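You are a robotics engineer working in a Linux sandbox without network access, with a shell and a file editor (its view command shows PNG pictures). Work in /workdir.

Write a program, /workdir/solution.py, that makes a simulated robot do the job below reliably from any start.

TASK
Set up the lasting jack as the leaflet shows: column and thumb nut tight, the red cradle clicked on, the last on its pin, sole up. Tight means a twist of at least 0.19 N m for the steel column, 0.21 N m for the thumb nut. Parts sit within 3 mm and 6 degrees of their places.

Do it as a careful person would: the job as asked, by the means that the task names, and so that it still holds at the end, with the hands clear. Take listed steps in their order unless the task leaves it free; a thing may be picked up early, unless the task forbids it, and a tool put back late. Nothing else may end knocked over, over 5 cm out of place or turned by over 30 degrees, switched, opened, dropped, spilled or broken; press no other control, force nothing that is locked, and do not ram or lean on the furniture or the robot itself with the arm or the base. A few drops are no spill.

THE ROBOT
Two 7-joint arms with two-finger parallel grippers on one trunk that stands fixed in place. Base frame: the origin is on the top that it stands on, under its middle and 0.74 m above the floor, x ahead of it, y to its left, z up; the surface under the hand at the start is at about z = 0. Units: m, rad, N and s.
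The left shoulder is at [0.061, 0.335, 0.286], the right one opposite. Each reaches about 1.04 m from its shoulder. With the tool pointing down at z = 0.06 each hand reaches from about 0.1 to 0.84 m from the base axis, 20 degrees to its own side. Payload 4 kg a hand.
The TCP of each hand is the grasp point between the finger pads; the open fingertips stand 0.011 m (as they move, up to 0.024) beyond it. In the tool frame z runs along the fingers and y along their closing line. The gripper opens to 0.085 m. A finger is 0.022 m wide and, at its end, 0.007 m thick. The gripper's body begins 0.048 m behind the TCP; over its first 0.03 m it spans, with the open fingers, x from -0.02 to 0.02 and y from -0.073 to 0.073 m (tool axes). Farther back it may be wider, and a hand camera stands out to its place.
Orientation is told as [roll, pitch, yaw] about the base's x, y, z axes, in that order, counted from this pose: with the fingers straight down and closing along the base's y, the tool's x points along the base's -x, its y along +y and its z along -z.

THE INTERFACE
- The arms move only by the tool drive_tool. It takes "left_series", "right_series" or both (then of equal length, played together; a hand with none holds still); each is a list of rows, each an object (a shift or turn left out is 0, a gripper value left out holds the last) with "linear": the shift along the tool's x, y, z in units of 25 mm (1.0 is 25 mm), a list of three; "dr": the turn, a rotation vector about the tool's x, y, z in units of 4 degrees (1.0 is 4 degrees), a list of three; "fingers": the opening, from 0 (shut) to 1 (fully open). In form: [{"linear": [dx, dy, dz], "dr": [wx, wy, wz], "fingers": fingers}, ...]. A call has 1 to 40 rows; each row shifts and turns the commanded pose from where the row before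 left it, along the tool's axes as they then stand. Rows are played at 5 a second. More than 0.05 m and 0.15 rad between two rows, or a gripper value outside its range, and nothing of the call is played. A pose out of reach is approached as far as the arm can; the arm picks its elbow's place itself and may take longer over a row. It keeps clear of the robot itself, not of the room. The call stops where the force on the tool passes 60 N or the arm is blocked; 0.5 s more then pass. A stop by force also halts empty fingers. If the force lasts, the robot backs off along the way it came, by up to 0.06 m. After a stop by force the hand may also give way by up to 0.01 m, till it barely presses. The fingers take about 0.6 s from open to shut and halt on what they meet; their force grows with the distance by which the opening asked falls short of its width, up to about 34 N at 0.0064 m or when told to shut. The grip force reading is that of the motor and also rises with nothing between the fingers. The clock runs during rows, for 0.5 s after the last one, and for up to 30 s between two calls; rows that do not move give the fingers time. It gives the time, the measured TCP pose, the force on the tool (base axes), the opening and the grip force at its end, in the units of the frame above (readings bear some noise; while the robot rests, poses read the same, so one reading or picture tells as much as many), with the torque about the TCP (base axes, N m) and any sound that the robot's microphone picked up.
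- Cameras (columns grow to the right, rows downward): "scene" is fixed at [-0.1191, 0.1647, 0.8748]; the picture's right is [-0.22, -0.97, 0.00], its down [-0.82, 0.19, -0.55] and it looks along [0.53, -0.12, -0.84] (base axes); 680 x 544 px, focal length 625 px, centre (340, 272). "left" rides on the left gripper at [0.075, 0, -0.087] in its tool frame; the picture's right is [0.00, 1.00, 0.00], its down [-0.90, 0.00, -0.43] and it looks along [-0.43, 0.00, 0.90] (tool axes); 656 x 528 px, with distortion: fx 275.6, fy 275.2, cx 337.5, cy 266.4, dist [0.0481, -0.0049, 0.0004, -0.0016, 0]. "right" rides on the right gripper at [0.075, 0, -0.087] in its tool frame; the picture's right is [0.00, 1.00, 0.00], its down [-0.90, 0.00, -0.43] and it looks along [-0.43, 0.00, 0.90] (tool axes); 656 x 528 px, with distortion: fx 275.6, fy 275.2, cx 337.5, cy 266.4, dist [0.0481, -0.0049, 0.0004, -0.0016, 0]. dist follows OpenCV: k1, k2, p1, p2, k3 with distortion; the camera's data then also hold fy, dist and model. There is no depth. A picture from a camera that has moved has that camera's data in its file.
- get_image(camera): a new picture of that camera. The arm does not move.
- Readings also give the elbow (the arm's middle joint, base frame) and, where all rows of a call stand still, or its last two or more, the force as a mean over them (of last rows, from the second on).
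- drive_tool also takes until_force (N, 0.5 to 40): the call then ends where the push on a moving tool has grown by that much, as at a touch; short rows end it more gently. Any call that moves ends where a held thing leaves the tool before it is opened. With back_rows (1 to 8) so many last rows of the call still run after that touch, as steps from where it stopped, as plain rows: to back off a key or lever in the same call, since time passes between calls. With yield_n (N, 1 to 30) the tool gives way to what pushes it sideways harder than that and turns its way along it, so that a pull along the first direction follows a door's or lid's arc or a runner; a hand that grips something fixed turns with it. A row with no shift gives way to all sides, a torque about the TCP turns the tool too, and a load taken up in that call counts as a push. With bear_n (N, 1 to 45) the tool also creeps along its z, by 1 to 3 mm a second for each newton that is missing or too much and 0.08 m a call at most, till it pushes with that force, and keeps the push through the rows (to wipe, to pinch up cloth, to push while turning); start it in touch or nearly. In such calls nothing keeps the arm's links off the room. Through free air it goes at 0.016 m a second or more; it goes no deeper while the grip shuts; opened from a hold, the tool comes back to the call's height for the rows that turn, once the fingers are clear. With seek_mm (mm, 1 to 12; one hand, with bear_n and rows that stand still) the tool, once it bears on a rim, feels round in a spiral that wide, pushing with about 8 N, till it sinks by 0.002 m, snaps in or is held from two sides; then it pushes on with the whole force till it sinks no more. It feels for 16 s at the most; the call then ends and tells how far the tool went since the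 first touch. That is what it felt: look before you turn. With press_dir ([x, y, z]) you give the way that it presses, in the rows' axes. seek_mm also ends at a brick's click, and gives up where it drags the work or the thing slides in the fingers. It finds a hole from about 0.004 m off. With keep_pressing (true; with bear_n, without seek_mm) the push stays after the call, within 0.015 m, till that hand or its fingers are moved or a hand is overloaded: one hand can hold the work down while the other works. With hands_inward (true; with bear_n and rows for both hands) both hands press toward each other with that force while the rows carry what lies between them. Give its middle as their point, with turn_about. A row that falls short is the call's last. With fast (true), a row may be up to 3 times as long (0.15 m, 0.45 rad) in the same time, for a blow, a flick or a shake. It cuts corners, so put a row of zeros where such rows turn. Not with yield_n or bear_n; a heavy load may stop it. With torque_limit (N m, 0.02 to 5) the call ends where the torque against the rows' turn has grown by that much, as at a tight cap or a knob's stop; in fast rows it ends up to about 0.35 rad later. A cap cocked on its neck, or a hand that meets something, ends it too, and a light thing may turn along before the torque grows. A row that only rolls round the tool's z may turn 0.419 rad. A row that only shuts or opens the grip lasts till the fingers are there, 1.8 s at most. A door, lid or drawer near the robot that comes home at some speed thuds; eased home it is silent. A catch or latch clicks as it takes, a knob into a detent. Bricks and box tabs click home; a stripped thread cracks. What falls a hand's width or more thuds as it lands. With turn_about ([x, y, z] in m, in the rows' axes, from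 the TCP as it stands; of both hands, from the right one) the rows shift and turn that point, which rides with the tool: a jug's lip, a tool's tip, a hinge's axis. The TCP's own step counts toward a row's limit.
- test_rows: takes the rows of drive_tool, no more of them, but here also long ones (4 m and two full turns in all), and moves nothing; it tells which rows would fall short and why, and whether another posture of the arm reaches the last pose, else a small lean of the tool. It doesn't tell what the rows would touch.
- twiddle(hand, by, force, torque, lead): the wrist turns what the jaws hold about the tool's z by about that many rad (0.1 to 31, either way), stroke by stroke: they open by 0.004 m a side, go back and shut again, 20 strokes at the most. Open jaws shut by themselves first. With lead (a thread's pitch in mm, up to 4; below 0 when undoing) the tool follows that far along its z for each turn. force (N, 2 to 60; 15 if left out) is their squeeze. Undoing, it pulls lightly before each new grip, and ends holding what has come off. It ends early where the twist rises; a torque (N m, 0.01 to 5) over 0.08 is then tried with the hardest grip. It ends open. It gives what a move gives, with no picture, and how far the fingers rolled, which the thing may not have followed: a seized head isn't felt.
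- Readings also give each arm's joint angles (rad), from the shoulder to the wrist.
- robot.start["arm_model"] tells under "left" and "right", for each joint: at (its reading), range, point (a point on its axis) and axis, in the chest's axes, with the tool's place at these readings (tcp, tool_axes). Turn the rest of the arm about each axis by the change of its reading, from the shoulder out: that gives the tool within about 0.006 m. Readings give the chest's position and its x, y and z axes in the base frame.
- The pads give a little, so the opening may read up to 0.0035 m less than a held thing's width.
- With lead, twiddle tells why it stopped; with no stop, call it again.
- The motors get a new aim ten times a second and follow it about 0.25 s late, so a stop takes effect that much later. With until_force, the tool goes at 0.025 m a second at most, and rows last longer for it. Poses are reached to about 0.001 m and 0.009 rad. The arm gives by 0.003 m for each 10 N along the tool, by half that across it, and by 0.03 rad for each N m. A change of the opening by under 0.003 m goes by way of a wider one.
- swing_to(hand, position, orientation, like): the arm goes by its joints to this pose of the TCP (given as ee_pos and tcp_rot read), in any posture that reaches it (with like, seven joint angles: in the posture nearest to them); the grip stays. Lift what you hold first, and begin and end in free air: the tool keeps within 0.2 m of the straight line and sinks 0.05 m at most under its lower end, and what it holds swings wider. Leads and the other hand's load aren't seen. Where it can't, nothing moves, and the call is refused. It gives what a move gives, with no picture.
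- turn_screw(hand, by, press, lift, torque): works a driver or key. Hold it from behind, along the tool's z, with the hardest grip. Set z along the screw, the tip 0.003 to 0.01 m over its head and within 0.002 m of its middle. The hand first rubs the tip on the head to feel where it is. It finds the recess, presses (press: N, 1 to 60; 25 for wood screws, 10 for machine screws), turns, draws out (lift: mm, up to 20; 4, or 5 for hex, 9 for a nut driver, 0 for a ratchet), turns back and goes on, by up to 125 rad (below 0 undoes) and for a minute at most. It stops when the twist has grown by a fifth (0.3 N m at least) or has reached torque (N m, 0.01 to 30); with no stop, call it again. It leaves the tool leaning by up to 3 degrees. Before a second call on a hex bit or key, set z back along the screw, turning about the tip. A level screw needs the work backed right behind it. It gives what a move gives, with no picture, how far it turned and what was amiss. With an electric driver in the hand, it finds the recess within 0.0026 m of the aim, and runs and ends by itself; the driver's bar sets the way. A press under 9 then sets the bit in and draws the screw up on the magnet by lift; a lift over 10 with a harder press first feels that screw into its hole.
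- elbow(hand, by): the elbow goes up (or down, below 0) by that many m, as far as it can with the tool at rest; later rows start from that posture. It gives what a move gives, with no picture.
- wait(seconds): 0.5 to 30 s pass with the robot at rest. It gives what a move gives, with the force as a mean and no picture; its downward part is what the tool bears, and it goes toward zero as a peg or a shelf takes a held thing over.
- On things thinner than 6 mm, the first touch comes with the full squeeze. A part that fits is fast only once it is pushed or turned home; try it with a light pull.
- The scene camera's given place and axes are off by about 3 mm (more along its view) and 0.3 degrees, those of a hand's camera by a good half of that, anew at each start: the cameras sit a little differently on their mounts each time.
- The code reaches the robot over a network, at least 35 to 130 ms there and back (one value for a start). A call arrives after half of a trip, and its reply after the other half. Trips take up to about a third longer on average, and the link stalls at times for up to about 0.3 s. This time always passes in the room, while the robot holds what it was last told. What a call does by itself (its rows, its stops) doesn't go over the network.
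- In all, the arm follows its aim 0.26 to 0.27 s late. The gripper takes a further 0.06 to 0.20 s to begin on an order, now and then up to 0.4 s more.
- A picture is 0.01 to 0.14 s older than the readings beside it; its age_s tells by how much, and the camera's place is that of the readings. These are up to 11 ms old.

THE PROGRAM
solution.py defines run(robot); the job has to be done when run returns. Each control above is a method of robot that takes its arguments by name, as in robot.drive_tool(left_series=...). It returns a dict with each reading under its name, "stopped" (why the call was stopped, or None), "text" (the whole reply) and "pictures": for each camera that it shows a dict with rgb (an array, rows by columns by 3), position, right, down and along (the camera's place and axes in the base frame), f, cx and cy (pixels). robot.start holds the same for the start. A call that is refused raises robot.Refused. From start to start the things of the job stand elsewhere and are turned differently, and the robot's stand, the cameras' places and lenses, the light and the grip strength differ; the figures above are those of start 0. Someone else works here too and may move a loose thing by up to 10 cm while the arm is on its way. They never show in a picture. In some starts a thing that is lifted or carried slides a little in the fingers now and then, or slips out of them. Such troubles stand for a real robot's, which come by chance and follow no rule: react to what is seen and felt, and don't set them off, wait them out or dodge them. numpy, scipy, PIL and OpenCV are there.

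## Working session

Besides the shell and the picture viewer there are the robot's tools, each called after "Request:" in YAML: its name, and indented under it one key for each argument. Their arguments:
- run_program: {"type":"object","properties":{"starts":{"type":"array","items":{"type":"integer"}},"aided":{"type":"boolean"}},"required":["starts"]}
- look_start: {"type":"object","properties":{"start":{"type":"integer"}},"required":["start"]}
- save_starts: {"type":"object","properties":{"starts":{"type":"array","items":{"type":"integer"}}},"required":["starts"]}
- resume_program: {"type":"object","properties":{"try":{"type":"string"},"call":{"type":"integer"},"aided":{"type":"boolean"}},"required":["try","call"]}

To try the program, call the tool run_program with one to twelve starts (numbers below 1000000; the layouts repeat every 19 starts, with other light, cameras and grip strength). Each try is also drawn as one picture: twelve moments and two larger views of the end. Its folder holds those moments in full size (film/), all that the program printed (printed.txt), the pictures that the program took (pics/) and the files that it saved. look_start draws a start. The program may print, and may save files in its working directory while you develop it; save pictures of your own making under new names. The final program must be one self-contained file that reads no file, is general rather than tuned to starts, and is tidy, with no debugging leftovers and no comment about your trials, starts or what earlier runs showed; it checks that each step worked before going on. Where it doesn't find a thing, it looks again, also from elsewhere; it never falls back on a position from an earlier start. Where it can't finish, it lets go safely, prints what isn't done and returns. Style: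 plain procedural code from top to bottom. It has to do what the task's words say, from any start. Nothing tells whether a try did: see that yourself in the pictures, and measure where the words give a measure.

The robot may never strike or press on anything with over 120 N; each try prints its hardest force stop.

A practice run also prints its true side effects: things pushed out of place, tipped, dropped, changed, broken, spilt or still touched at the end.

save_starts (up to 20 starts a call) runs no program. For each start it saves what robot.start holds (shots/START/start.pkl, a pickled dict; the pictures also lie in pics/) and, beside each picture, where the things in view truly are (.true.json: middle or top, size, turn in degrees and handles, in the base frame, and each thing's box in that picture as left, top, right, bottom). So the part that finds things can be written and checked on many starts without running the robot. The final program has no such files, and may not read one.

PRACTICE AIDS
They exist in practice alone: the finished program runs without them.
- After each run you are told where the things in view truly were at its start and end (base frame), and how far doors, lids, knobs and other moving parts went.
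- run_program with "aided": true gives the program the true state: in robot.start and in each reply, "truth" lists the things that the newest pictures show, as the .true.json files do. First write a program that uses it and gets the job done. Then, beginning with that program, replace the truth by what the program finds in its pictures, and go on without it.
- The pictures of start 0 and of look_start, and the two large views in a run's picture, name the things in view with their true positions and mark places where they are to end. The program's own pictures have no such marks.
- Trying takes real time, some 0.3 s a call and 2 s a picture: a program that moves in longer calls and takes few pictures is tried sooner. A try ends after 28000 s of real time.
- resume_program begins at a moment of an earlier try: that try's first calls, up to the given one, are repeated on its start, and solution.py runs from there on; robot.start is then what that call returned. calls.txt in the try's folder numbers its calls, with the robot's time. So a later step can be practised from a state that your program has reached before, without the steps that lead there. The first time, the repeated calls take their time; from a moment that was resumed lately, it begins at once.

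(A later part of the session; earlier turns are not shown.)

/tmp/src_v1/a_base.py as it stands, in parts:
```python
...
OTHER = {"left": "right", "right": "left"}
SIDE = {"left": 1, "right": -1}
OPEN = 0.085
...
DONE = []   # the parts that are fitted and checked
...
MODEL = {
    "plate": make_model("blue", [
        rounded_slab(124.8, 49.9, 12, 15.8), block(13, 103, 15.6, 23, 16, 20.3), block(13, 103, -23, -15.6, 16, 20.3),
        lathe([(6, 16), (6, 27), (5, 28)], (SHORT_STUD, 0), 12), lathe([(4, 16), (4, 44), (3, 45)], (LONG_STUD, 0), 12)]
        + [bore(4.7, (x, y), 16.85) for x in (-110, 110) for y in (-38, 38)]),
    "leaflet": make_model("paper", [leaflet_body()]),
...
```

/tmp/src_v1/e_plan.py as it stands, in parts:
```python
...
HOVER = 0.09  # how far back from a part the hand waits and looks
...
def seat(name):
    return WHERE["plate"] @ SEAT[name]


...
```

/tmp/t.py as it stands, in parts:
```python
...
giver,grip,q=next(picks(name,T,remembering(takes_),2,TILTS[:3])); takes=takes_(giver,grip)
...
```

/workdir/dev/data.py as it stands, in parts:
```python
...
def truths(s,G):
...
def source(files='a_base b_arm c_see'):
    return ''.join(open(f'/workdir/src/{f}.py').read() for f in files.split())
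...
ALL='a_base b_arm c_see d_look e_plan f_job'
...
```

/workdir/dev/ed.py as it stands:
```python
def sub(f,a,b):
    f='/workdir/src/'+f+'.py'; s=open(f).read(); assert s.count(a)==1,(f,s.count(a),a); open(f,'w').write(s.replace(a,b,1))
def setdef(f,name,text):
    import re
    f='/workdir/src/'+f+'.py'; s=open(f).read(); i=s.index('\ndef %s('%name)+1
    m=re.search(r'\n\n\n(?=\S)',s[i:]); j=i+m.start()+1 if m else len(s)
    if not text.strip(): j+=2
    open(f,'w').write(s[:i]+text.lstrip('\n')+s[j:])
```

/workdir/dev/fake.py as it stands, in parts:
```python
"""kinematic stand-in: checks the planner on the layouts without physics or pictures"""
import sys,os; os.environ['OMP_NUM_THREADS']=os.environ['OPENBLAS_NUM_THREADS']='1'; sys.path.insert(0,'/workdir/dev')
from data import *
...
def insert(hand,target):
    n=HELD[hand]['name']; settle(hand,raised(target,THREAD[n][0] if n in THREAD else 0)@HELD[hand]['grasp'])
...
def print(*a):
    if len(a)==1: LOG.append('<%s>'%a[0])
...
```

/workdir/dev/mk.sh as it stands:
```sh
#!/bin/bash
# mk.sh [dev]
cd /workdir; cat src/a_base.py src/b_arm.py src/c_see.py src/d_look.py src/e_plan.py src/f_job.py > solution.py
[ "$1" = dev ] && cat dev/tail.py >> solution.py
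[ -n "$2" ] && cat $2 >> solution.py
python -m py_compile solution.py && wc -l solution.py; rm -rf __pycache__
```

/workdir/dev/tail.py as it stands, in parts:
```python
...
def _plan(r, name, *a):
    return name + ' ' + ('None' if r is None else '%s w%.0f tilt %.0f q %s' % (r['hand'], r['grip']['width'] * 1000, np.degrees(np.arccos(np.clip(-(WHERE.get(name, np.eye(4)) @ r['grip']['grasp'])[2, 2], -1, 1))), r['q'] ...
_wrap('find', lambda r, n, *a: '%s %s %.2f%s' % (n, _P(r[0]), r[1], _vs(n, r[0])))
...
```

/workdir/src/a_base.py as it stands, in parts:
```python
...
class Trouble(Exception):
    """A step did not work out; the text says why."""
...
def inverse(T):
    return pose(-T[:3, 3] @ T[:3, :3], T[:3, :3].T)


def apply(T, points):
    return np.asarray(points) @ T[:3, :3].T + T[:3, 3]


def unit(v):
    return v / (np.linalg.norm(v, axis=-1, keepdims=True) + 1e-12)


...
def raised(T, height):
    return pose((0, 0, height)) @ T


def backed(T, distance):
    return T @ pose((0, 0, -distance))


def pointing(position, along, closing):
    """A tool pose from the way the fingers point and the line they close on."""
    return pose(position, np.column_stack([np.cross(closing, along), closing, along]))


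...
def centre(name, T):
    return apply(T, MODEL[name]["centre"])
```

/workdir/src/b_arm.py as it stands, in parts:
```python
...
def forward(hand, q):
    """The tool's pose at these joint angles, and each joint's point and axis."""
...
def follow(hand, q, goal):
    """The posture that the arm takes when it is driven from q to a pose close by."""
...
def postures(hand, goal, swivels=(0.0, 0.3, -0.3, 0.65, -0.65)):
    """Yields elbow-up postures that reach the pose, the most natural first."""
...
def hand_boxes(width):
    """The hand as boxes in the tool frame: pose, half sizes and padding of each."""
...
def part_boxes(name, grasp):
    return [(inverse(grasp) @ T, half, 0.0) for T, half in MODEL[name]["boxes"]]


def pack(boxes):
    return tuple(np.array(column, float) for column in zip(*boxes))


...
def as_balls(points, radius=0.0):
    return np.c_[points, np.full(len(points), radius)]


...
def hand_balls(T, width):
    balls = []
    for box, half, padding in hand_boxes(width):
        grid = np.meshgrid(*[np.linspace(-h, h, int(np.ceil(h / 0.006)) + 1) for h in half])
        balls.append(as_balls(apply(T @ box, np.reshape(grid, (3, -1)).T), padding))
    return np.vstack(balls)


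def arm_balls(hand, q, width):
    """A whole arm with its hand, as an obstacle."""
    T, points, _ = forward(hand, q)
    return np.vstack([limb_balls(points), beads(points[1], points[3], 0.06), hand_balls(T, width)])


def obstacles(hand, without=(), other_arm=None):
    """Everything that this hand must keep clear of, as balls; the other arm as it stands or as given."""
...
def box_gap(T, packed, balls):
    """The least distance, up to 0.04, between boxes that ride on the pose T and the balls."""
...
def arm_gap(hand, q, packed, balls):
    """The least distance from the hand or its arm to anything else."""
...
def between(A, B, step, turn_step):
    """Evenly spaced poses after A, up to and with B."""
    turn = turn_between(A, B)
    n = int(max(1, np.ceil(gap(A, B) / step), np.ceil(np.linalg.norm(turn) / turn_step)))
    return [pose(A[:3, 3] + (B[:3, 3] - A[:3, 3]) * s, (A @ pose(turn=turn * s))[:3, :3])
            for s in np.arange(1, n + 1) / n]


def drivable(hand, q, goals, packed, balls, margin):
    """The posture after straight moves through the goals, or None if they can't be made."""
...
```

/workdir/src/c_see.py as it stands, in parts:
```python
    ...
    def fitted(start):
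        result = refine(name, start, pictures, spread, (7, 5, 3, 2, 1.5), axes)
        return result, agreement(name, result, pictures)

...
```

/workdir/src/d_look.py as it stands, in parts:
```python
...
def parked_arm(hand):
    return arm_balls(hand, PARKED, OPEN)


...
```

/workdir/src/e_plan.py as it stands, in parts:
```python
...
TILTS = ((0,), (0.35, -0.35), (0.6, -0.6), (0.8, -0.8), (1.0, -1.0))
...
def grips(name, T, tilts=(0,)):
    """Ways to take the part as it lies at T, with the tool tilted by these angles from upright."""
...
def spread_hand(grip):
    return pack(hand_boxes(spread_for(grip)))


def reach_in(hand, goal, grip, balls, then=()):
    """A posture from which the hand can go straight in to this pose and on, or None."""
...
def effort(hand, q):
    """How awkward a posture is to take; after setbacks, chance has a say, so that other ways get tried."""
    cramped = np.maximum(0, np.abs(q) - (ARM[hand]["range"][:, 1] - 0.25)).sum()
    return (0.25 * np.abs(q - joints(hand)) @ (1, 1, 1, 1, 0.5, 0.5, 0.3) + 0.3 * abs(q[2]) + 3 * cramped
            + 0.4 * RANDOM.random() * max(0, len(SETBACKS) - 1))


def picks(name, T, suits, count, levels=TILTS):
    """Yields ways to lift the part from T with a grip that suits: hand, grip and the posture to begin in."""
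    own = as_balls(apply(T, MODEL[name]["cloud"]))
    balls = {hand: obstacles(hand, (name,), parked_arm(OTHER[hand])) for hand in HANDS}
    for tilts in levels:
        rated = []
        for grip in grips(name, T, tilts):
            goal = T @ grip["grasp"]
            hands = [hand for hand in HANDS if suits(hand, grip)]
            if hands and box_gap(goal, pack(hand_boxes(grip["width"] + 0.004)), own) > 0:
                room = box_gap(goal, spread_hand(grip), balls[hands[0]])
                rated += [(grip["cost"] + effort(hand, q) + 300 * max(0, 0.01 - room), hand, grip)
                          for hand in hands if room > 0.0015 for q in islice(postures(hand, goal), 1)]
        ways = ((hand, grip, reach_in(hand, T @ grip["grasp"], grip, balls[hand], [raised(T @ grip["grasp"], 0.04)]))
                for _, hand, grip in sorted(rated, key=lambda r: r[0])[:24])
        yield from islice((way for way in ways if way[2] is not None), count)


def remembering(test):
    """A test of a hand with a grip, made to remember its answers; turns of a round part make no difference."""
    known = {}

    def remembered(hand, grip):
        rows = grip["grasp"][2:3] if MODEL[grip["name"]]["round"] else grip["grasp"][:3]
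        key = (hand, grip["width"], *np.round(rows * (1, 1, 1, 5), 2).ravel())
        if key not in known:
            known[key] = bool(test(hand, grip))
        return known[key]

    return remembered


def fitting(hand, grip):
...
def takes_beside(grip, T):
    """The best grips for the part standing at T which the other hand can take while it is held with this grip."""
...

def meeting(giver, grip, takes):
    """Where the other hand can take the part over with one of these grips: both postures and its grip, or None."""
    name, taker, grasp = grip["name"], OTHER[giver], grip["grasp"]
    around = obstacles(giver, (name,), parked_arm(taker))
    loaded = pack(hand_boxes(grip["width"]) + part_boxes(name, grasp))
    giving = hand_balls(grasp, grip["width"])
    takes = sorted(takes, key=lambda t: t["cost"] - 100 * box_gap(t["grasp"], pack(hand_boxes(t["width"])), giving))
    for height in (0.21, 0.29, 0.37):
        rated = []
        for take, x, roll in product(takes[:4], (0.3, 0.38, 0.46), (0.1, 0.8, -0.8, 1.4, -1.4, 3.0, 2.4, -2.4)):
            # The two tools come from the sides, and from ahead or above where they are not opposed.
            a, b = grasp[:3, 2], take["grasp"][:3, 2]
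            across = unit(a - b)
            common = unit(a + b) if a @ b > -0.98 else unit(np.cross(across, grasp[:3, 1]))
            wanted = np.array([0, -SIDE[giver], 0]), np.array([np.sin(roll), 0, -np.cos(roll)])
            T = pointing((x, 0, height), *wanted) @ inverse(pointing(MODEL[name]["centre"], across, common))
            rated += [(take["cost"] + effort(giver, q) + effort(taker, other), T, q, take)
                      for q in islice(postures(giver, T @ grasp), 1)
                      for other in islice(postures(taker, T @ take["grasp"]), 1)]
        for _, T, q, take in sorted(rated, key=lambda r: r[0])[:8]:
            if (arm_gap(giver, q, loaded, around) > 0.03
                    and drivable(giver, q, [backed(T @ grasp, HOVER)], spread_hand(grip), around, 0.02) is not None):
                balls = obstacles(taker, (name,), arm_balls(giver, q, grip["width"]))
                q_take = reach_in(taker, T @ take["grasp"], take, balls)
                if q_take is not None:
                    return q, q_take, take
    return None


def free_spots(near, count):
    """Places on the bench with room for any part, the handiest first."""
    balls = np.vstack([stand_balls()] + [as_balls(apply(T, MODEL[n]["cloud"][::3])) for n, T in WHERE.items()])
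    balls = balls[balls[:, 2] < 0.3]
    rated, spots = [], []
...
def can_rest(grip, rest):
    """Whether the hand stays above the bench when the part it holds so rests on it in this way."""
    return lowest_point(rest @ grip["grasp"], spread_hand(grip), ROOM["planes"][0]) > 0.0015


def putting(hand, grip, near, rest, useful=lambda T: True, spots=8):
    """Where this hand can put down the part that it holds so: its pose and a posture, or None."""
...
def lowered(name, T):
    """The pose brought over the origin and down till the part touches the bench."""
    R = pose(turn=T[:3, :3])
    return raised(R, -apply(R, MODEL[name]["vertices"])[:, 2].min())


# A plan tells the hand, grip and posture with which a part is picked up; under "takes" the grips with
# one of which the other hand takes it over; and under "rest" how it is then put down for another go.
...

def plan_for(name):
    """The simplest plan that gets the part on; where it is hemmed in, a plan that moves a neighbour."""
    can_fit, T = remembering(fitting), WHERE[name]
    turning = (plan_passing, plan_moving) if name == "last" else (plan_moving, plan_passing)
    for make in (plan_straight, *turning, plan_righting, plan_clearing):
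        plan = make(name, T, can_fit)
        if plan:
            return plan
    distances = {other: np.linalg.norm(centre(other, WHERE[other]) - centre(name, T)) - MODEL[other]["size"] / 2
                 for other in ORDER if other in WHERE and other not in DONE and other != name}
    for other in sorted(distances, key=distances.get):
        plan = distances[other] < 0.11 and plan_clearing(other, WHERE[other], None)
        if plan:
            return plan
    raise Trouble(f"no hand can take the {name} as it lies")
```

```bash
cd /workdir; cat >> /tmp/t.py <<'E'
P('----')
for c, T, q, take,o,x,roll in sorted(rated, key=lambda r: r[0])[:3]:
    balls = obstacles(taker, (name,), arm_balls(giver, q, grip["width"])); goal=T@take['grasp']
    for qq in islice(postures(taker, backed(goal, HOVER)),3):
        P(qq,arm_gap(taker, qq, pack(hand_boxes(OPEN)), balls))
        for U in between(forward(taker, qq)[0], goal, 0.02, 0.2):
            qq=follow(taker,qq,U); P('   ',round(arm_gap(taker,qq,spread_hand(take),balls),4), round(box_gap(U,spread_hand(take),arm_balls(giver,q,grip['width'])),4))
P(take['width'],take['grasp'][:3,3],take['cost'])
E
python /tmp/t.py | sed -n '/----/,$p'
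```

```text
----
[-0.24  0.51  0.01  2.02 -1.37  1.71  0.14] -0.04841522668335858
    -0.0304 0.04
    -0.0124 0.04
    0.0056 0.0248
    0.0085 0.0085
    0.006 0.006
[-0.63  0.59 -0.55  2.   -1.26  1.44  0.07] -0.10152463709322668
    -0.0947 0.04
    -0.0878 0.04
    -0.0808 0.0248
    -0.0737 0.0085
    -0.0664 0.006
[-0.9   0.77 -1.01  1.99 -1.1   1.13 -0.05] -0.19318039851457375
    -0.1868 0.04
    -0.1801 0.04
    -0.173 0.0248
    -0.1655 0.0085
    -0.1575 0.006
[-0.23  0.54  0.    1.92 -1.39  1.72 -0.82] -0.04841522668596005
    -0.0304 0.04
    -0.0124 0.04
    0.0056 0.0248
    0.0085 0.0085
    0.006 0.006
[-0.59  0.61 -0.53  1.9  -1.27  1.45 -0.88] -0.09806118414525034
    -0.0911 0.04
    -0.0842 0.04
    -0.0771 0.0248
    -0.07 0.0085
    -0.0627 0.006
[-0.85  0.79 -0.99  1.89 -1.08  1.15 -1.  ] -0.1872393421517498
    -0.1807 0.04
    -0.1738 0.04
    -0.1666 0.0248
    -0.159 0.0085
    -0.151 0.006
[-0.28  0.42  0.01  2.16 -1.33  1.72 -0.68] -0.04841522668475185
    -0.0304 0.04
    -0.0124 0.04
    0.0056 0.0248
    0.0085 0.0085
    0.006 0.006
[-0.75  0.51 -0.63  2.15 -1.26  1.43 -0.76] -0.10199386015740486
    -0.0957 0.04
    -0.0895 0.04
    -0.0832 0.0248
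    -0.0767 0.0085
    -0.0701 0.006
[-1.03  0.72 -1.1   2.14 -1.13  1.11 -0.89] -0.19733212194763788
    -0.1915 0.04
    -0.1853 0.04
    -0.1785 0.0248
    -0.1712 0.0085
    -0.1631 0.006
0.054 [-0.04  0.   -0.  ] 1.694774742287093
```

```bash
cd /workdir; cat > /tmp/e.py <<'E'
import sys; sys.path.insert(0,'/workdir/dev')
from ed import *
setdef('e_plan','meeting','''
def meeting(giver, grip, takes):
    """Where the other hand can take the part over with one of these grips: both postures and its grip, or None."""
    name, taker, grasp = grip["name"], OTHER[giver], grip["grasp"]
    around = {hand: obstacles(hand, (name,), np.empty((0, 4))) for hand in HANDS}
    loaded = pack(hand_boxes(grip["width"]) + part_boxes(name, grasp))
    giving, spread = hand_balls(grasp, grip["width"]), pack(hand_boxes(OPEN))
    takes = sorted(takes, key=lambda t: t["cost"] - 100 * box_gap(t["grasp"], pack(hand_boxes(t["width"])), giving))

    def waiting(hand, T):
        return [q for q in islice(postures(hand, backed(T, HOVER)), 1) if arm_gap(hand, q, spread, around[hand]) > 0.025]

    places = product((0.28, 0.37, 0.46), (0, 0.1, -0.1, 0.2, -0.2), (0.21, 0.3, 0.4, 0.5))
    for place in sorted(places, key=lambda p: abs(p[0] - 0.37) + abs(p[1]) + 2 * p[2]) if takes else []:
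        rated = []
        for take, roll in product(takes[:3], (0.1, 0.8, -0.8, 1.4, -1.4, 3.0, 2.4, -2.4)):
            # The two tools come from the sides, and from ahead or above where they are not opposed.
            a, b = grasp[:3, 2], take["grasp"][:3, 2]
            across = unit(a - b)
            common = unit(a + b) if a @ b > -0.98 else unit(np.cross(across, grasp[:3, 1]))
            wanted = np.array([0, -SIDE[giver], 0]), np.array([np.sin(roll), 0, -np.cos(roll)])
            T = pointing(place, *wanted) @ inverse(pointing(MODEL[name]["centre"], across, common))
            rated += [(take["cost"] + effort(giver, q) + effort(taker, other), T, q, take)
                      for q in waiting(giver, T @ grasp) for other in waiting(taker, T @ take["grasp"])]
        for _, T, q, take in sorted(rated, key=lambda r: r[0])[:4]:
            q = drivable(giver, q, [T @ grasp], loaded, obstacles(giver, (name,), parked_arm(taker)), 0.025)
            if q is not None:
                balls = obstacles(taker, (name,), arm_balls(giver, q, grip["width"]))
                q_take = reach_in(taker, T @ take["grasp"], take, balls)
                if q_take is not None:
                    return q, q_take, take
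    return None
''')
setdef('e_plan','picks','''
def picks(name, T, suits, count, levels=TILTS):
    """Yields ways to lift the part from T with a grip that suits: hand, grip and the posture to begin in."""
    own = as_balls(apply(T, MODEL[name]["cloud"]))
    balls = {hand: obstacles(hand, (name,), parked_arm(OTHER[hand])) for hand in HANDS}
    for tilts in levels:
        rated = []
        for grip in grips(name, T, tilts):
            goal = T @ grip["grasp"]
            room = box_gap(goal, spread_hand(grip), balls["left"])
            if room > 0.0015 and box_gap(goal, pack(hand_boxes(grip["width"] + 0.004)), own) > 0:
                rated += [(grip["cost"] + effort(hand, q) + 300 * max(0, 0.01 - room), hand, grip)
                          for hand in HANDS for q in islice(postures(hand, goal), 1)]
        ways = ((hand, grip, reach_in(hand, T @ grip["grasp"], grip, balls[hand], [raised(T @ grip["grasp"], 0.04)]))
                for _, hand, grip in sorted(rated, key=lambda r: r[0]) if suits(hand, grip))
        yield from islice((way for way in islice(ways, 24) if way[2] is not None), count)
''')
setdef('e_plan','remembering','''
def remembering(test):
    """A test of a hand with a grip, made to remember its answers; turns of a round part make no difference."""
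    known = {}

    def remembered(hand, grip):
        rows = grip["grasp"][2:3] if MODEL[grip["name"]]["round"] else grip["grasp"][:3]
        key = (hand, grip["width"], *np.round(rows * (1, 1, 1, 5), 2).ravel())
        if key not in known:
            known[key] = bool(test(hand, grip))
        return known[key]

    return remembered
''')
s=open('/workdir/src/e_plan.py').read()
i=s.index("# A plan tells")
s=s[:i]+'''def plan_for(name):
    """The simplest plan that gets the part on; where it is hemmed in, a plan that moves a neighbour.

    A plan tells the hand, grip and posture with which a part is picked up; under "takes" the grips with
    one of which the other hand takes it over; and under "rest" how it is then put down for another go.
    """
    def fitting_takes(hand, grip):
        return [take for take in takes_beside(grip, seat(name)) if can_fit(OTHER[hand], take)]

    def standing_takes(_, grip):
        return takes_beside(grip, np.eye(4))

    can_fit = remembering(fitting)
    can_pass = remembering(lambda hand, grip: meeting(hand, grip, fitting_takes(hand, grip)))
    can_right = remembering(lambda hand, grip: meeting(hand, grip, standing_takes(hand, grip)))

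    def straight(T):
        """Picking the part up so that it can be fitted as it is held."""
        for hand, grip, q in picks(name, T, can_fit, 1, TILTS[:2]):
            return dict(hand=hand, grip=grip, q=q)

    def passing(T):
        """Passing it to the other hand, which takes it the way it is fitted."""
        for hand, grip, q in picks(name, T, can_pass, 1, TILTS[:3]):
            return dict(hand=hand, grip=grip, q=q, takes=fitting_takes(hand, grip))

    def moving(T):
        """Putting it down the right way up where it is easier to take."""
        useful = passing if name == "last" else straight
        for hand, grip, q in picks(name, T, lambda _, grip: can_rest(grip, np.eye(4)), 2):
            if putting(hand, grip, T[:3, 3], np.eye(4), useful):
                return dict(hand=hand, grip=grip, q=q, rest=np.eye(4), useful=useful)

    def righting(T):
        """Passing it to the other hand, which puts it down the right way up."""
        for hand, grip, q in picks(name, T, can_right, 1, TILTS[:3]) if T[2, 2] < 0.9 else []:
            return dict(hand=hand, grip=grip, q=q, takes=standing_takes(hand, grip), rest=np.eye(4))

    def clearing(T, part=name):
        """Putting a part down in the open as it lay."""
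        for hand, grip, q in picks(part, T, lambda *_: True, 3):
            if putting(hand, grip, T[:3, 3], lowered(part, T)):
                return dict(hand=hand, grip=grip, q=q, rest=lowered(part, T))

    turning = (passing, moving) if name == "last" else (moving, passing)
    for make in (straight, *turning, righting, clearing):
        plan = make(WHERE[name])
        if plan:
            return plan
    distances = {other: np.linalg.norm(centre(other, WHERE[other]) - centre(name, WHERE[name])) - MODEL[other]["size"] / 2
                 for other in ORDER if other in WHERE and other not in DONE and other != name}
    for other in sorted(distances, key=distances.get):
        plan = distances[other] < 0.11 and clearing(WHERE[other], other)
        if plan:
            return plan
    raise Trouble(f"no hand can take the {name} as it lies")
'''
open('/workdir/src/e_plan.py','w').write(s)
E
python /tmp/e.py; sed -i "s/^for _n in ('plan_straight'.*/_wrap('plan_for', _plan)/; s/'%s w%.0f tilt %.0f q %s' % (r\['hand'\],/'%s %s %s w%.0f tilt %.0f q %s' % (r['grip']['name'], [k for k in r if k in ('takes', 'rest', 'useful')], r['hand'],/" dev/tail.py
(timeout 400 python dev/fake.py 0 1 2 3 4 5 6 7 8 9 > /tmp/f1.txt 2>&1 & timeout 400 python dev/fake.py 10 11 12 13 14 15 16 17 18 > /tmp/f2.txt 2>&1; wait); cat /tmp/f1.txt /tmp/f2.txt | sed 's/<Setback: the column is not fast yet.>//g' | cut -c1-330
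```

```text
0 col:R0/33 s2.1 pin:L0/9 sli:R0/18 spa:R0/26 nut:R0/32 s1.6 cra:R0/22 las:L0/55 las:R90/54 <The jack is set up.> | sim 407 cpu 17
1 col:R20/33 PUT col:R0/33 s2.1 pin:R0/9 sli:R0/18 spa:R0/26 nut:R0/32 s1.6 cra:L0/22 las:R0/55 las:L90/54 <The jack is set up.> | sim 425 cpu 15
2 col:R0/33 s2.1 pin:R0/9 sli:R0/18 spa:R0/26 <Setback: there is no free way for the left arm.> <Setback: there is no free way for the left arm.> nut:L20/32 PUT nut:L0/32 s1.6 cra:L0/22 las:R0/66 las:L90/55 <The jack is set up.> | sim 416 cpu 37
3 col:R0/33 s2.1 pin:L0/9 sli:L0/18 spa:R0/26 nut:R0/32 s1.6 cra:R0/22 las:R0/55 las:L90/54 <The jack is set up.> | sim 409 cpu 10
4 col:R0/33 s2.1 pin:R0/9 sli:R0/18 spa:R0/26 nut:R0/32 s1.6 cra:R0/22 las:L0/66 las:R90/55 <The jack is set up.> | sim 361 cpu 12
5 col:R0/33 s2.1 pin:R0/9 sli:R0/18 spa:R0/26 nut:L0/32 s1.6 cra:L0/22 las:R20/54 las:L83/55 <The jack is set up.> | sim 432 cpu 13
6 col:R0/33 s2.1 pin:R0/9 sli:R0/18 spa:L0/26 nut:L0/32 s1.6 cra:L0/22 las:L0/55 las:R90/54 <The jack is set up.> | sim 367 cpu 13
7 col:R0/33 s2.1 pin:R0/9 sli:R0/18 spa:L0/26 nut:R0/32 s1.6 cra:R0/22 las:L0/55 las:R90/54 <The jack is set up.> | sim 369 cpu 21
8 col:R0/33 s2.1 pin:R0/9 sli:L0/18 spa:L0/26 nut:L0/32 s1.6 cra:L0/58 las:L0/55 las:R90/54 <The jack is set up.> | sim 419 cpu 15
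9 col:R0/33 s2.1 pin:R0/9 sli:R0/18 spa:R0/26 nut:R0/32 s1.6 cra:L0/22 las:L0/55 las:R90/54 <The jack is set up.> | sim 591 cpu 13
10 col:R0/33 s2.1 pin:R20/9 sli:L0/18 <Setback: no hand can take the spacer as it lies.> <Setback: no hand can take the spacer as it lies.> <Setback: no hand can take the spacer as it lies.> <Setback: no hand can take the spacer as it lies.> <Setback: no hand can take the spacer as it lies.> <Setback: no hand can take the spacer
11 col:R0/33 s2.1  col:L0/33 s2.1 pin:L0/9 sli:L0/18 spa:L0/26 nut:L0/32 s1.6 cra:L0/22 las:L0/55 las:R90/54 <The jack is set up.> | sim 612 cpu 13
12 col:R0/33 s2.1 pin:R0/9 sli:R0/18 spa:R0/26 nut:R0/32 s1.6 cra:R0/22 las:R0/55 las:L90/54 <The jack is set up.> | sim 417 cpu 12
13 col:R0/33 s2.1 pin:R20/9 sli:R0/18 spa:R0/26 nut:R0/32 s1.6 cra:R0/22 las:R34/55 las:L78/54 <The jack is set up.> | sim 530 cpu 15
14 col:R0/33 s2.1 pin:R0/9 sli:L20/18 spa:L0/26 nut:L0/32 s1.6 cra:L0/22 las:R0/55 las:L90/54 <The jack is set up.> | sim 385 cpu 15
15 col:R20/33 PUT col:R0/33 s2.1 pin:R0/9 sli:R0/18 spa:L0/26 nut:L0/32 s1.6 cra:L0/22 las:L0/55 las:R90/54 <The jack is set up.> | sim 513 cpu 22
16 col:R0/33 s2.1 pin:R0/9 sli:R0/18 spa:R0/26 nut:R0/32 s1.6 cra:L0/22 las:R0/55 las:L90/54 <The jack is set up.> | sim 369 cpu 14
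17 col:R0/33 s2.1 pin:R0/9 sli:R0/18 spa:R0/26 nut:R0/32 s1.6 cra:L0/22 las:R0/55 las:L90/54 <The jack is set up.> | sim 429 cpu 14
18 col:R0/33 s2.1 pin:R0/9 sli:R0/18 spa:R0/26 nut:R0/32 s1.6 cra:L34/58 PUT cra:L0/22 las:L0/55 las:R90/54 <The jack is set up.> | sim 601 cpu 21
```

```bash
cd /workdir; dev/mk.sh dev; python - <<'E'
import sys; sys.path.insert(0,'/workdir/dev')
from data import *
exec(source(ALL))
for s in range(19):
    T=truths(s,globals()); print(s, [n for n in ORDER if n not in T], end='; ')
E
```

```text
1942 solution.py
0 []; 1 []; 2 []; 3 []; 4 []; 5 []; 6 []; 7 []; 8 []; 9 []; 10 []; 11 []; 12 []; 13 []; 14 []; 15 []; 16 []; 17 []; 18 []; 
```

Request:
run_program:
  starts: [0,1,2,3,5,6,10,13]
  aided: true

```text
start 0: the program ran to its end; ended at 821 s after 379 calls; force stops 0; side effects: none; picture: runs/015_start0/film.png
truly, at the start (base frame, m): brass pin middle [0.626, 0.162, 0.026], turned -67.0 degrees; toe slide middle [0.116, 0.174, 0.057], turned -100.0 degrees; black spacer middle [0.183, 0.194, 0.005], turned -64.0 degrees; green last middle [0.545, 0.282, 0.033], turned -95.0 degrees; steel column middle [0.538, -0.014, 0.038], turned 78.0 degrees; thumb nut middle [0.118, -0.022, 0.009], turned 37.0 degrees; toe cradle middle [0.322, 0.214, 0.011], turned 18.0 degrees; leaflet middle [0.413, -0.276, 0.133], turned -170.0 degrees; pin holder middle [0.68, -0.03, 0.008], turned -175.0 degrees
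truly, at the end (base frame, m): brass pin middle [0.525, 0.06, 0.097], turned -79.0 degrees; toe slide middle [0.394, 0.06, 0.073], turned -180.0 degrees; black spacer middle [0.362, 0.06, 0.03], turned -49.0 degrees; green last middle [0.483, 0.06, 0.132], turned -91.0 degrees; steel column middle [0.525, 0.06, 0.054], turned 83.0 degrees; thumb nut middle [0.362, 0.06, 0.044], turned 108.0 degrees; toe cradle middle [0.429, 0.06, 0.131], turned 0.0 degrees
The jack is set up.

start 1: the program ran to its end; ended at 905 s after 448 calls; force stops 0; side effects: none; picture: runs/015_start1/film.png
truly, at the start (base frame, m): brass pin middle [0.301, 0.191, 0.026], turned -93.0 degrees; toe slide middle [0.391, -0.225, 0.057], turned 69.0 degrees; green last middle [0.158, 0.096, 0.033], turned 138.0 degrees; steel column middle [0.15, 0.294, 0.038], turned 25.0 degrees; thumb nut middle [0.409, -0.021, 0.009], turned -84.0 degrees; toe cradle middle [0.251, -0.186, 0.011], turned 144.0 degrees; pin holder middle [0.38, 0.23, 0.008], turned -85.0 degrees; leaflet middle [0.619, -0.025, 0.133], turned -94.0 degrees
truly, at the end (base frame, m): toe slide middle [0.29, -0.057, 0.073], turned -90.0 degrees; black spacer middle [0.291, -0.088, 0.03], turned 48.0 degrees; green last middle [0.291, 0.033, 0.132], turned 0.0 degrees; steel column middle [0.29, 0.075, 0.054], turned 45.0 degrees; thumb nut middle [0.29, -0.088, 0.044], turned -106.0 degrees; toe cradle middle [0.29, -0.022, 0.131], turned 90.0 degrees
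Setback: the fingers closed to 0 mm, which is not the cradle.
Setback: the cradle did not lie as expected.
The jack is set up.

start 2: the program ran to its end; ended at 1196 s after 539 calls; force stops 0; side effects: none; picture: runs/015_start2/film.png
truly, at the start (base frame, m): brass pin middle [0.334, 0.075, 0.026], turned -16.0 degrees; toe slide middle [0.343, -0.265, 0.057], turned 62.0 degrees; black spacer middle [0.339, -0.088, 0.005], turned 170.0 degrees; green last middle [0.161, 0.256, 0.033], turned -178.0 degrees; steel column middle [0.307, 0.193, 0.038], turned -177.0 degrees; thumb nut middle [0.023, -0.214, 0.009], turned 28.0 degrees; toe cradle middle [0.118, -0.128, 0.011], turned -110.0 degrees; leaflet middle [0.518, 0.069, 0.133], turned -82.0 degrees; pin holder middle [0.33, 0.28, 0.008], turned -85.0 degrees
truly, at the end (base frame, m): toe slide middle [0.24, -0.008, 0.073], turned -90.0 degrees; green last middle [0.24, 0.083, 0.132], turned 0.0 degrees; thumb nut middle [0.24, -0.038, 0.044], turned 150.0 degrees; toe cradle middle [0.24, 0.027, 0.131], turned -90.0 degrees
Setback: there is no free way for the left arm.
Setback: there is no free way for the left arm.
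Setback: there is no free way for the left arm.
Setback: the nut slipped out of the fingers.
Setback: the fingers closed to 0 mm, which is not the cradle.
Setback: the cradle did not lie as expected.
Setback: the cradle slipped out of the fingers.
Setback: the last slipped out of the fingers.
The jack is set up.

start 3: the program ran to its end; ended at 837 s after 408 calls; force stops 0; side effects: none; picture: runs/015_start3/film.png
truly, at the start (base frame, m): brass pin middle [0.376, 0.313, 0.026], turned 63.0 degrees; toe slide middle [0.22, -0.21, 0.057], turned -23.0 degrees; black spacer middle [0.426, -0.335, 0.005], turned -105.0 degrees; green last middle [0.252, 0.272, 0.033], turned 157.0 degrees; steel column middle [0.378, 0.059, 0.038], turned -141.0 degrees; thumb nut middle [0.373, -0.062, 0.009], turned 156.0 degrees; toe cradle middle [0.373, -0.144, 0.011], turned 171.0 degrees; pin holder middle [0.38, 0.23, 0.008], turned -85.0 degrees; leaflet middle [0.586, 0.033, 0.133], turned -89.0 degrees
truly, at the end (base frame, m): brass pin middle [0.29, 0.075, 0.097], turned 22.0 degrees; toe slide middle [0.29, -0.058, 0.073], turned -90.0 degrees; black spacer middle [0.289, -0.088, 0.03], turned -60.0 degrees; green last middle [0.29, 0.033, 0.132], turned -1.0 degrees; steel column middle [0.29, 0.075, 0.054], turned -121.0 degrees; thumb nut middle [0.29, -0.088, 0.044], turned 75.0 degrees; toe cradle middle [0.29, -0.023, 0.131], turned -90.0 degrees
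Setback: the last did not lie as expected.
The jack is set up.

start 5: the program ran to its end; ended at 852 s after 404 calls; force stops 0; side effects: none; picture: runs/015_start5/film.png
truly, at the start (base frame, m): brass pin middle [0.177, 0.21, 0.026], turned 99.0 degrees; toe slide middle [0.194, -0.056, 0.057], turned -176.0 degrees; black spacer middle [0.383, -0.18, 0.005], turned 99.0 degrees; green last middle [0.178, 0.326, 0.033], turned 0.0 degrees; steel column middle [0.355, 0.04, 0.038], turned -77.0 degrees; thumb nut middle [0.25, -0.239, 0.009], turned 52.0 degrees; toe cradle middle [0.306, -0.149, 0.011], turned -152.0 degrees; leaflet middle [0.549, -0.039, 0.133], turned -90.0 degrees; pin holder middle [0.33, 0.33, 0.008], turned -85.0 degrees
truly, at the end (base frame, m): toe slide middle [0.24, 0.044, 0.073], turned -90.0 degrees; green last middle [0.24, 0.133, 0.132], turned 0.0 degrees; thumb nut middle [0.24, 0.012, 0.044], turned 61.0 degrees; toe cradle middle [0.24, 0.079, 0.131], turned -90.0 degrees
Setback: the pin slipped out of the fingers.
The jack is set up.

start 6: the program ran to its end; ended at 1044 s after 484 calls; force stops 0; side effects: none; picture: runs/015_start6/film.png
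truly, at the start (base frame, m): brass pin middle [0.231, 0.12, 0.026], turned 23.0 degrees; toe slide middle [0.36, 0.006, 0.057], turned 78.0 degrees; black spacer middle [0.114, -0.188, 0.005], turned -74.0 degrees; green last middle [0.392, 0.505, 0.033], turned -144.0 degrees; steel column middle [0.375, 0.196, 0.038], turned 147.0 degrees; thumb nut middle [0.2, 0.026, 0.009], turned 148.0 degrees; toe cradle middle [0.294, -0.129, 0.011], turned 109.0 degrees; leaflet middle [0.579, 0.174, 0.133], turned -85.0 degrees; pin holder middle [0.38, 0.33, 0.008], turned -85.0 degrees
truly, at the end (base frame, m): brass pin middle [0.29, 0.175, 0.097], turned 31.0 degrees; toe slide middle [0.29, 0.042, 0.073], turned -91.0 degrees; black spacer middle [0.289, 0.012, 0.03], turned -59.0 degrees; green last middle [0.29, 0.133, 0.132], turned -1.0 degrees; steel column middle [0.29, 0.175, 0.054], turned 150.0 degrees; thumb nut middle [0.29, 0.012, 0.044], turned 113.0 degrees; toe cradle middle [0.29, 0.077, 0.131], turned 90.0 degrees
Setback: the spacer slipped out of the fingers.
Setback: the last slipped out of the fingers.
Setback: the fingers closed to 59 mm, which is not the last.
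The jack is set up.

start 10: the program ran to its end; ended at 820 s after 362 calls; force stops 0; side effects: none; picture: runs/015_start10/film.png
truly, at the start (base frame, m): brass pin middle [0.131, 0.258, 0.026], turned 157.0 degrees; toe slide middle [0.302, -0.124, 0.057], turned 129.0 degrees; black spacer middle [0.093, 0.038, 0.005], turned 110.0 degrees; green last middle [0.292, 0.502, 0.033], turned 7.0 degrees; steel column middle [0.118, 0.133, 0.038], turned -23.0 degrees; thumb nut middle [0.165, -0.099, 0.009], turned 74.0 degrees; toe cradle middle [0.249, -0.234, 0.011], turned -102.0 degrees; leaflet middle [0.526, -0.025, 0.133], turned -90.0 degrees; pin holder middle [0.28, 0.33, 0.008], turned -85.0 degrees
truly, at the end (base frame, m): brass pin middle [0.19, 0.175, 0.097], turned -174.0 degrees; toe slide middle [0.19, 0.042, 0.073], turned -90.0 degrees; black spacer middle [0.093, 0.038, 0.005], turned 110.0 degrees; green last middle [0.292, 0.502, 0.033], turned 7.0 degrees; steel column middle [0.19, 0.175, 0.054], turned -38.0 degrees; thumb nut middle [0.165, -0.099, 0.009], turned 74.0 degrees; toe cradle middle [0.249, -0.234, 0.011], turned -102.0 degrees
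Setback: the slide did not go onto its place.
Setback: the fingers closed to 0 mm, which is not the slide.
Setback: the slide did not lie as expected.
Setback: the slide did not go onto its place.
Setback: the slide did not lie as expected.
Setback: no hand can take the spacer as it lies.
Setback: no hand can take the spacer as it lies.
Setback: no hand can take the spacer as it lies.
Setback: no hand can take the spacer as it lies.
Setback: no hand can take the spacer as it lies.
Setback: no hand can take the spacer as it lies.
Setback: no hand can take the spacer as it lies.
Setback: no hand can take the spacer as it lies.
Setback: no hand can take the spacer as it lies.
Setback: no hand can take the spacer as it lies.
Giving up: no hand can take the spacer as it lies.
Not done: spacer, nut, cradle, last.

start 13: the program ran to its end; ended at 844 s after 402 calls; force stops 0; side effects: none; picture: runs/015_start13/film.png
truly, at the start (base frame, m): brass pin middle [0.753, 0.007, 0.026], turned 78.0 degrees; toe slide middle [0.21, 0.243, 0.057], turned 19.0 degrees; black spacer middle [0.419, 0.184, 0.005], turned 48.0 degrees; green last middle [0.876, 0.007, 0.033], turned 130.0 degrees; steel column middle [0.519, 0.164, 0.038], turned -49.0 degrees; thumb nut middle [0.348, -0.079, 0.009], turned -131.0 degrees; toe cradle middle [0.201, -0.008, 0.011], turned 162.0 degrees; leaflet middle [0.463, -0.286, 0.133], turned 175.0 degrees; pin holder middle [0.68, -0.03, 0.008], turned -175.0 degrees
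truly, at the end (base frame, m): brass pin middle [0.525, 0.06, 0.097], turned 101.0 degrees; toe slide middle [0.394, 0.06, 0.073], turned -180.0 degrees; black spacer middle [0.362, 0.061, 0.03], turned 18.0 degrees; green last middle [0.131, 0.216, 0.022], turned -71.0 degrees; steel column middle [0.525, 0.06, 0.054], turned -46.0 degrees; thumb nut middle [0.362, 0.06, 0.044], turned 118.0 degrees; toe cradle middle [0.429, 0.06, 0.131], turned 180.0 degrees
Setback: the pin slipped out of the fingers.
Setback: the last slipped out of the fingers.
Setback: no hand can take the last as it lies.
Setback: no hand can take the last as it lies.
Setback: no hand can take the last as it lies.
Setback: no hand can take the last as it lies.
Setback: no hand can take the last as it lies.
Setback: no hand can take the last as it lies.
Setback: no hand can take the last as it lies.
Setback: no hand can take the last as it lies.
Setback: no hand can take the last as it lies.
Giving up: no hand can take the last as it lies.
Not done: last.
```

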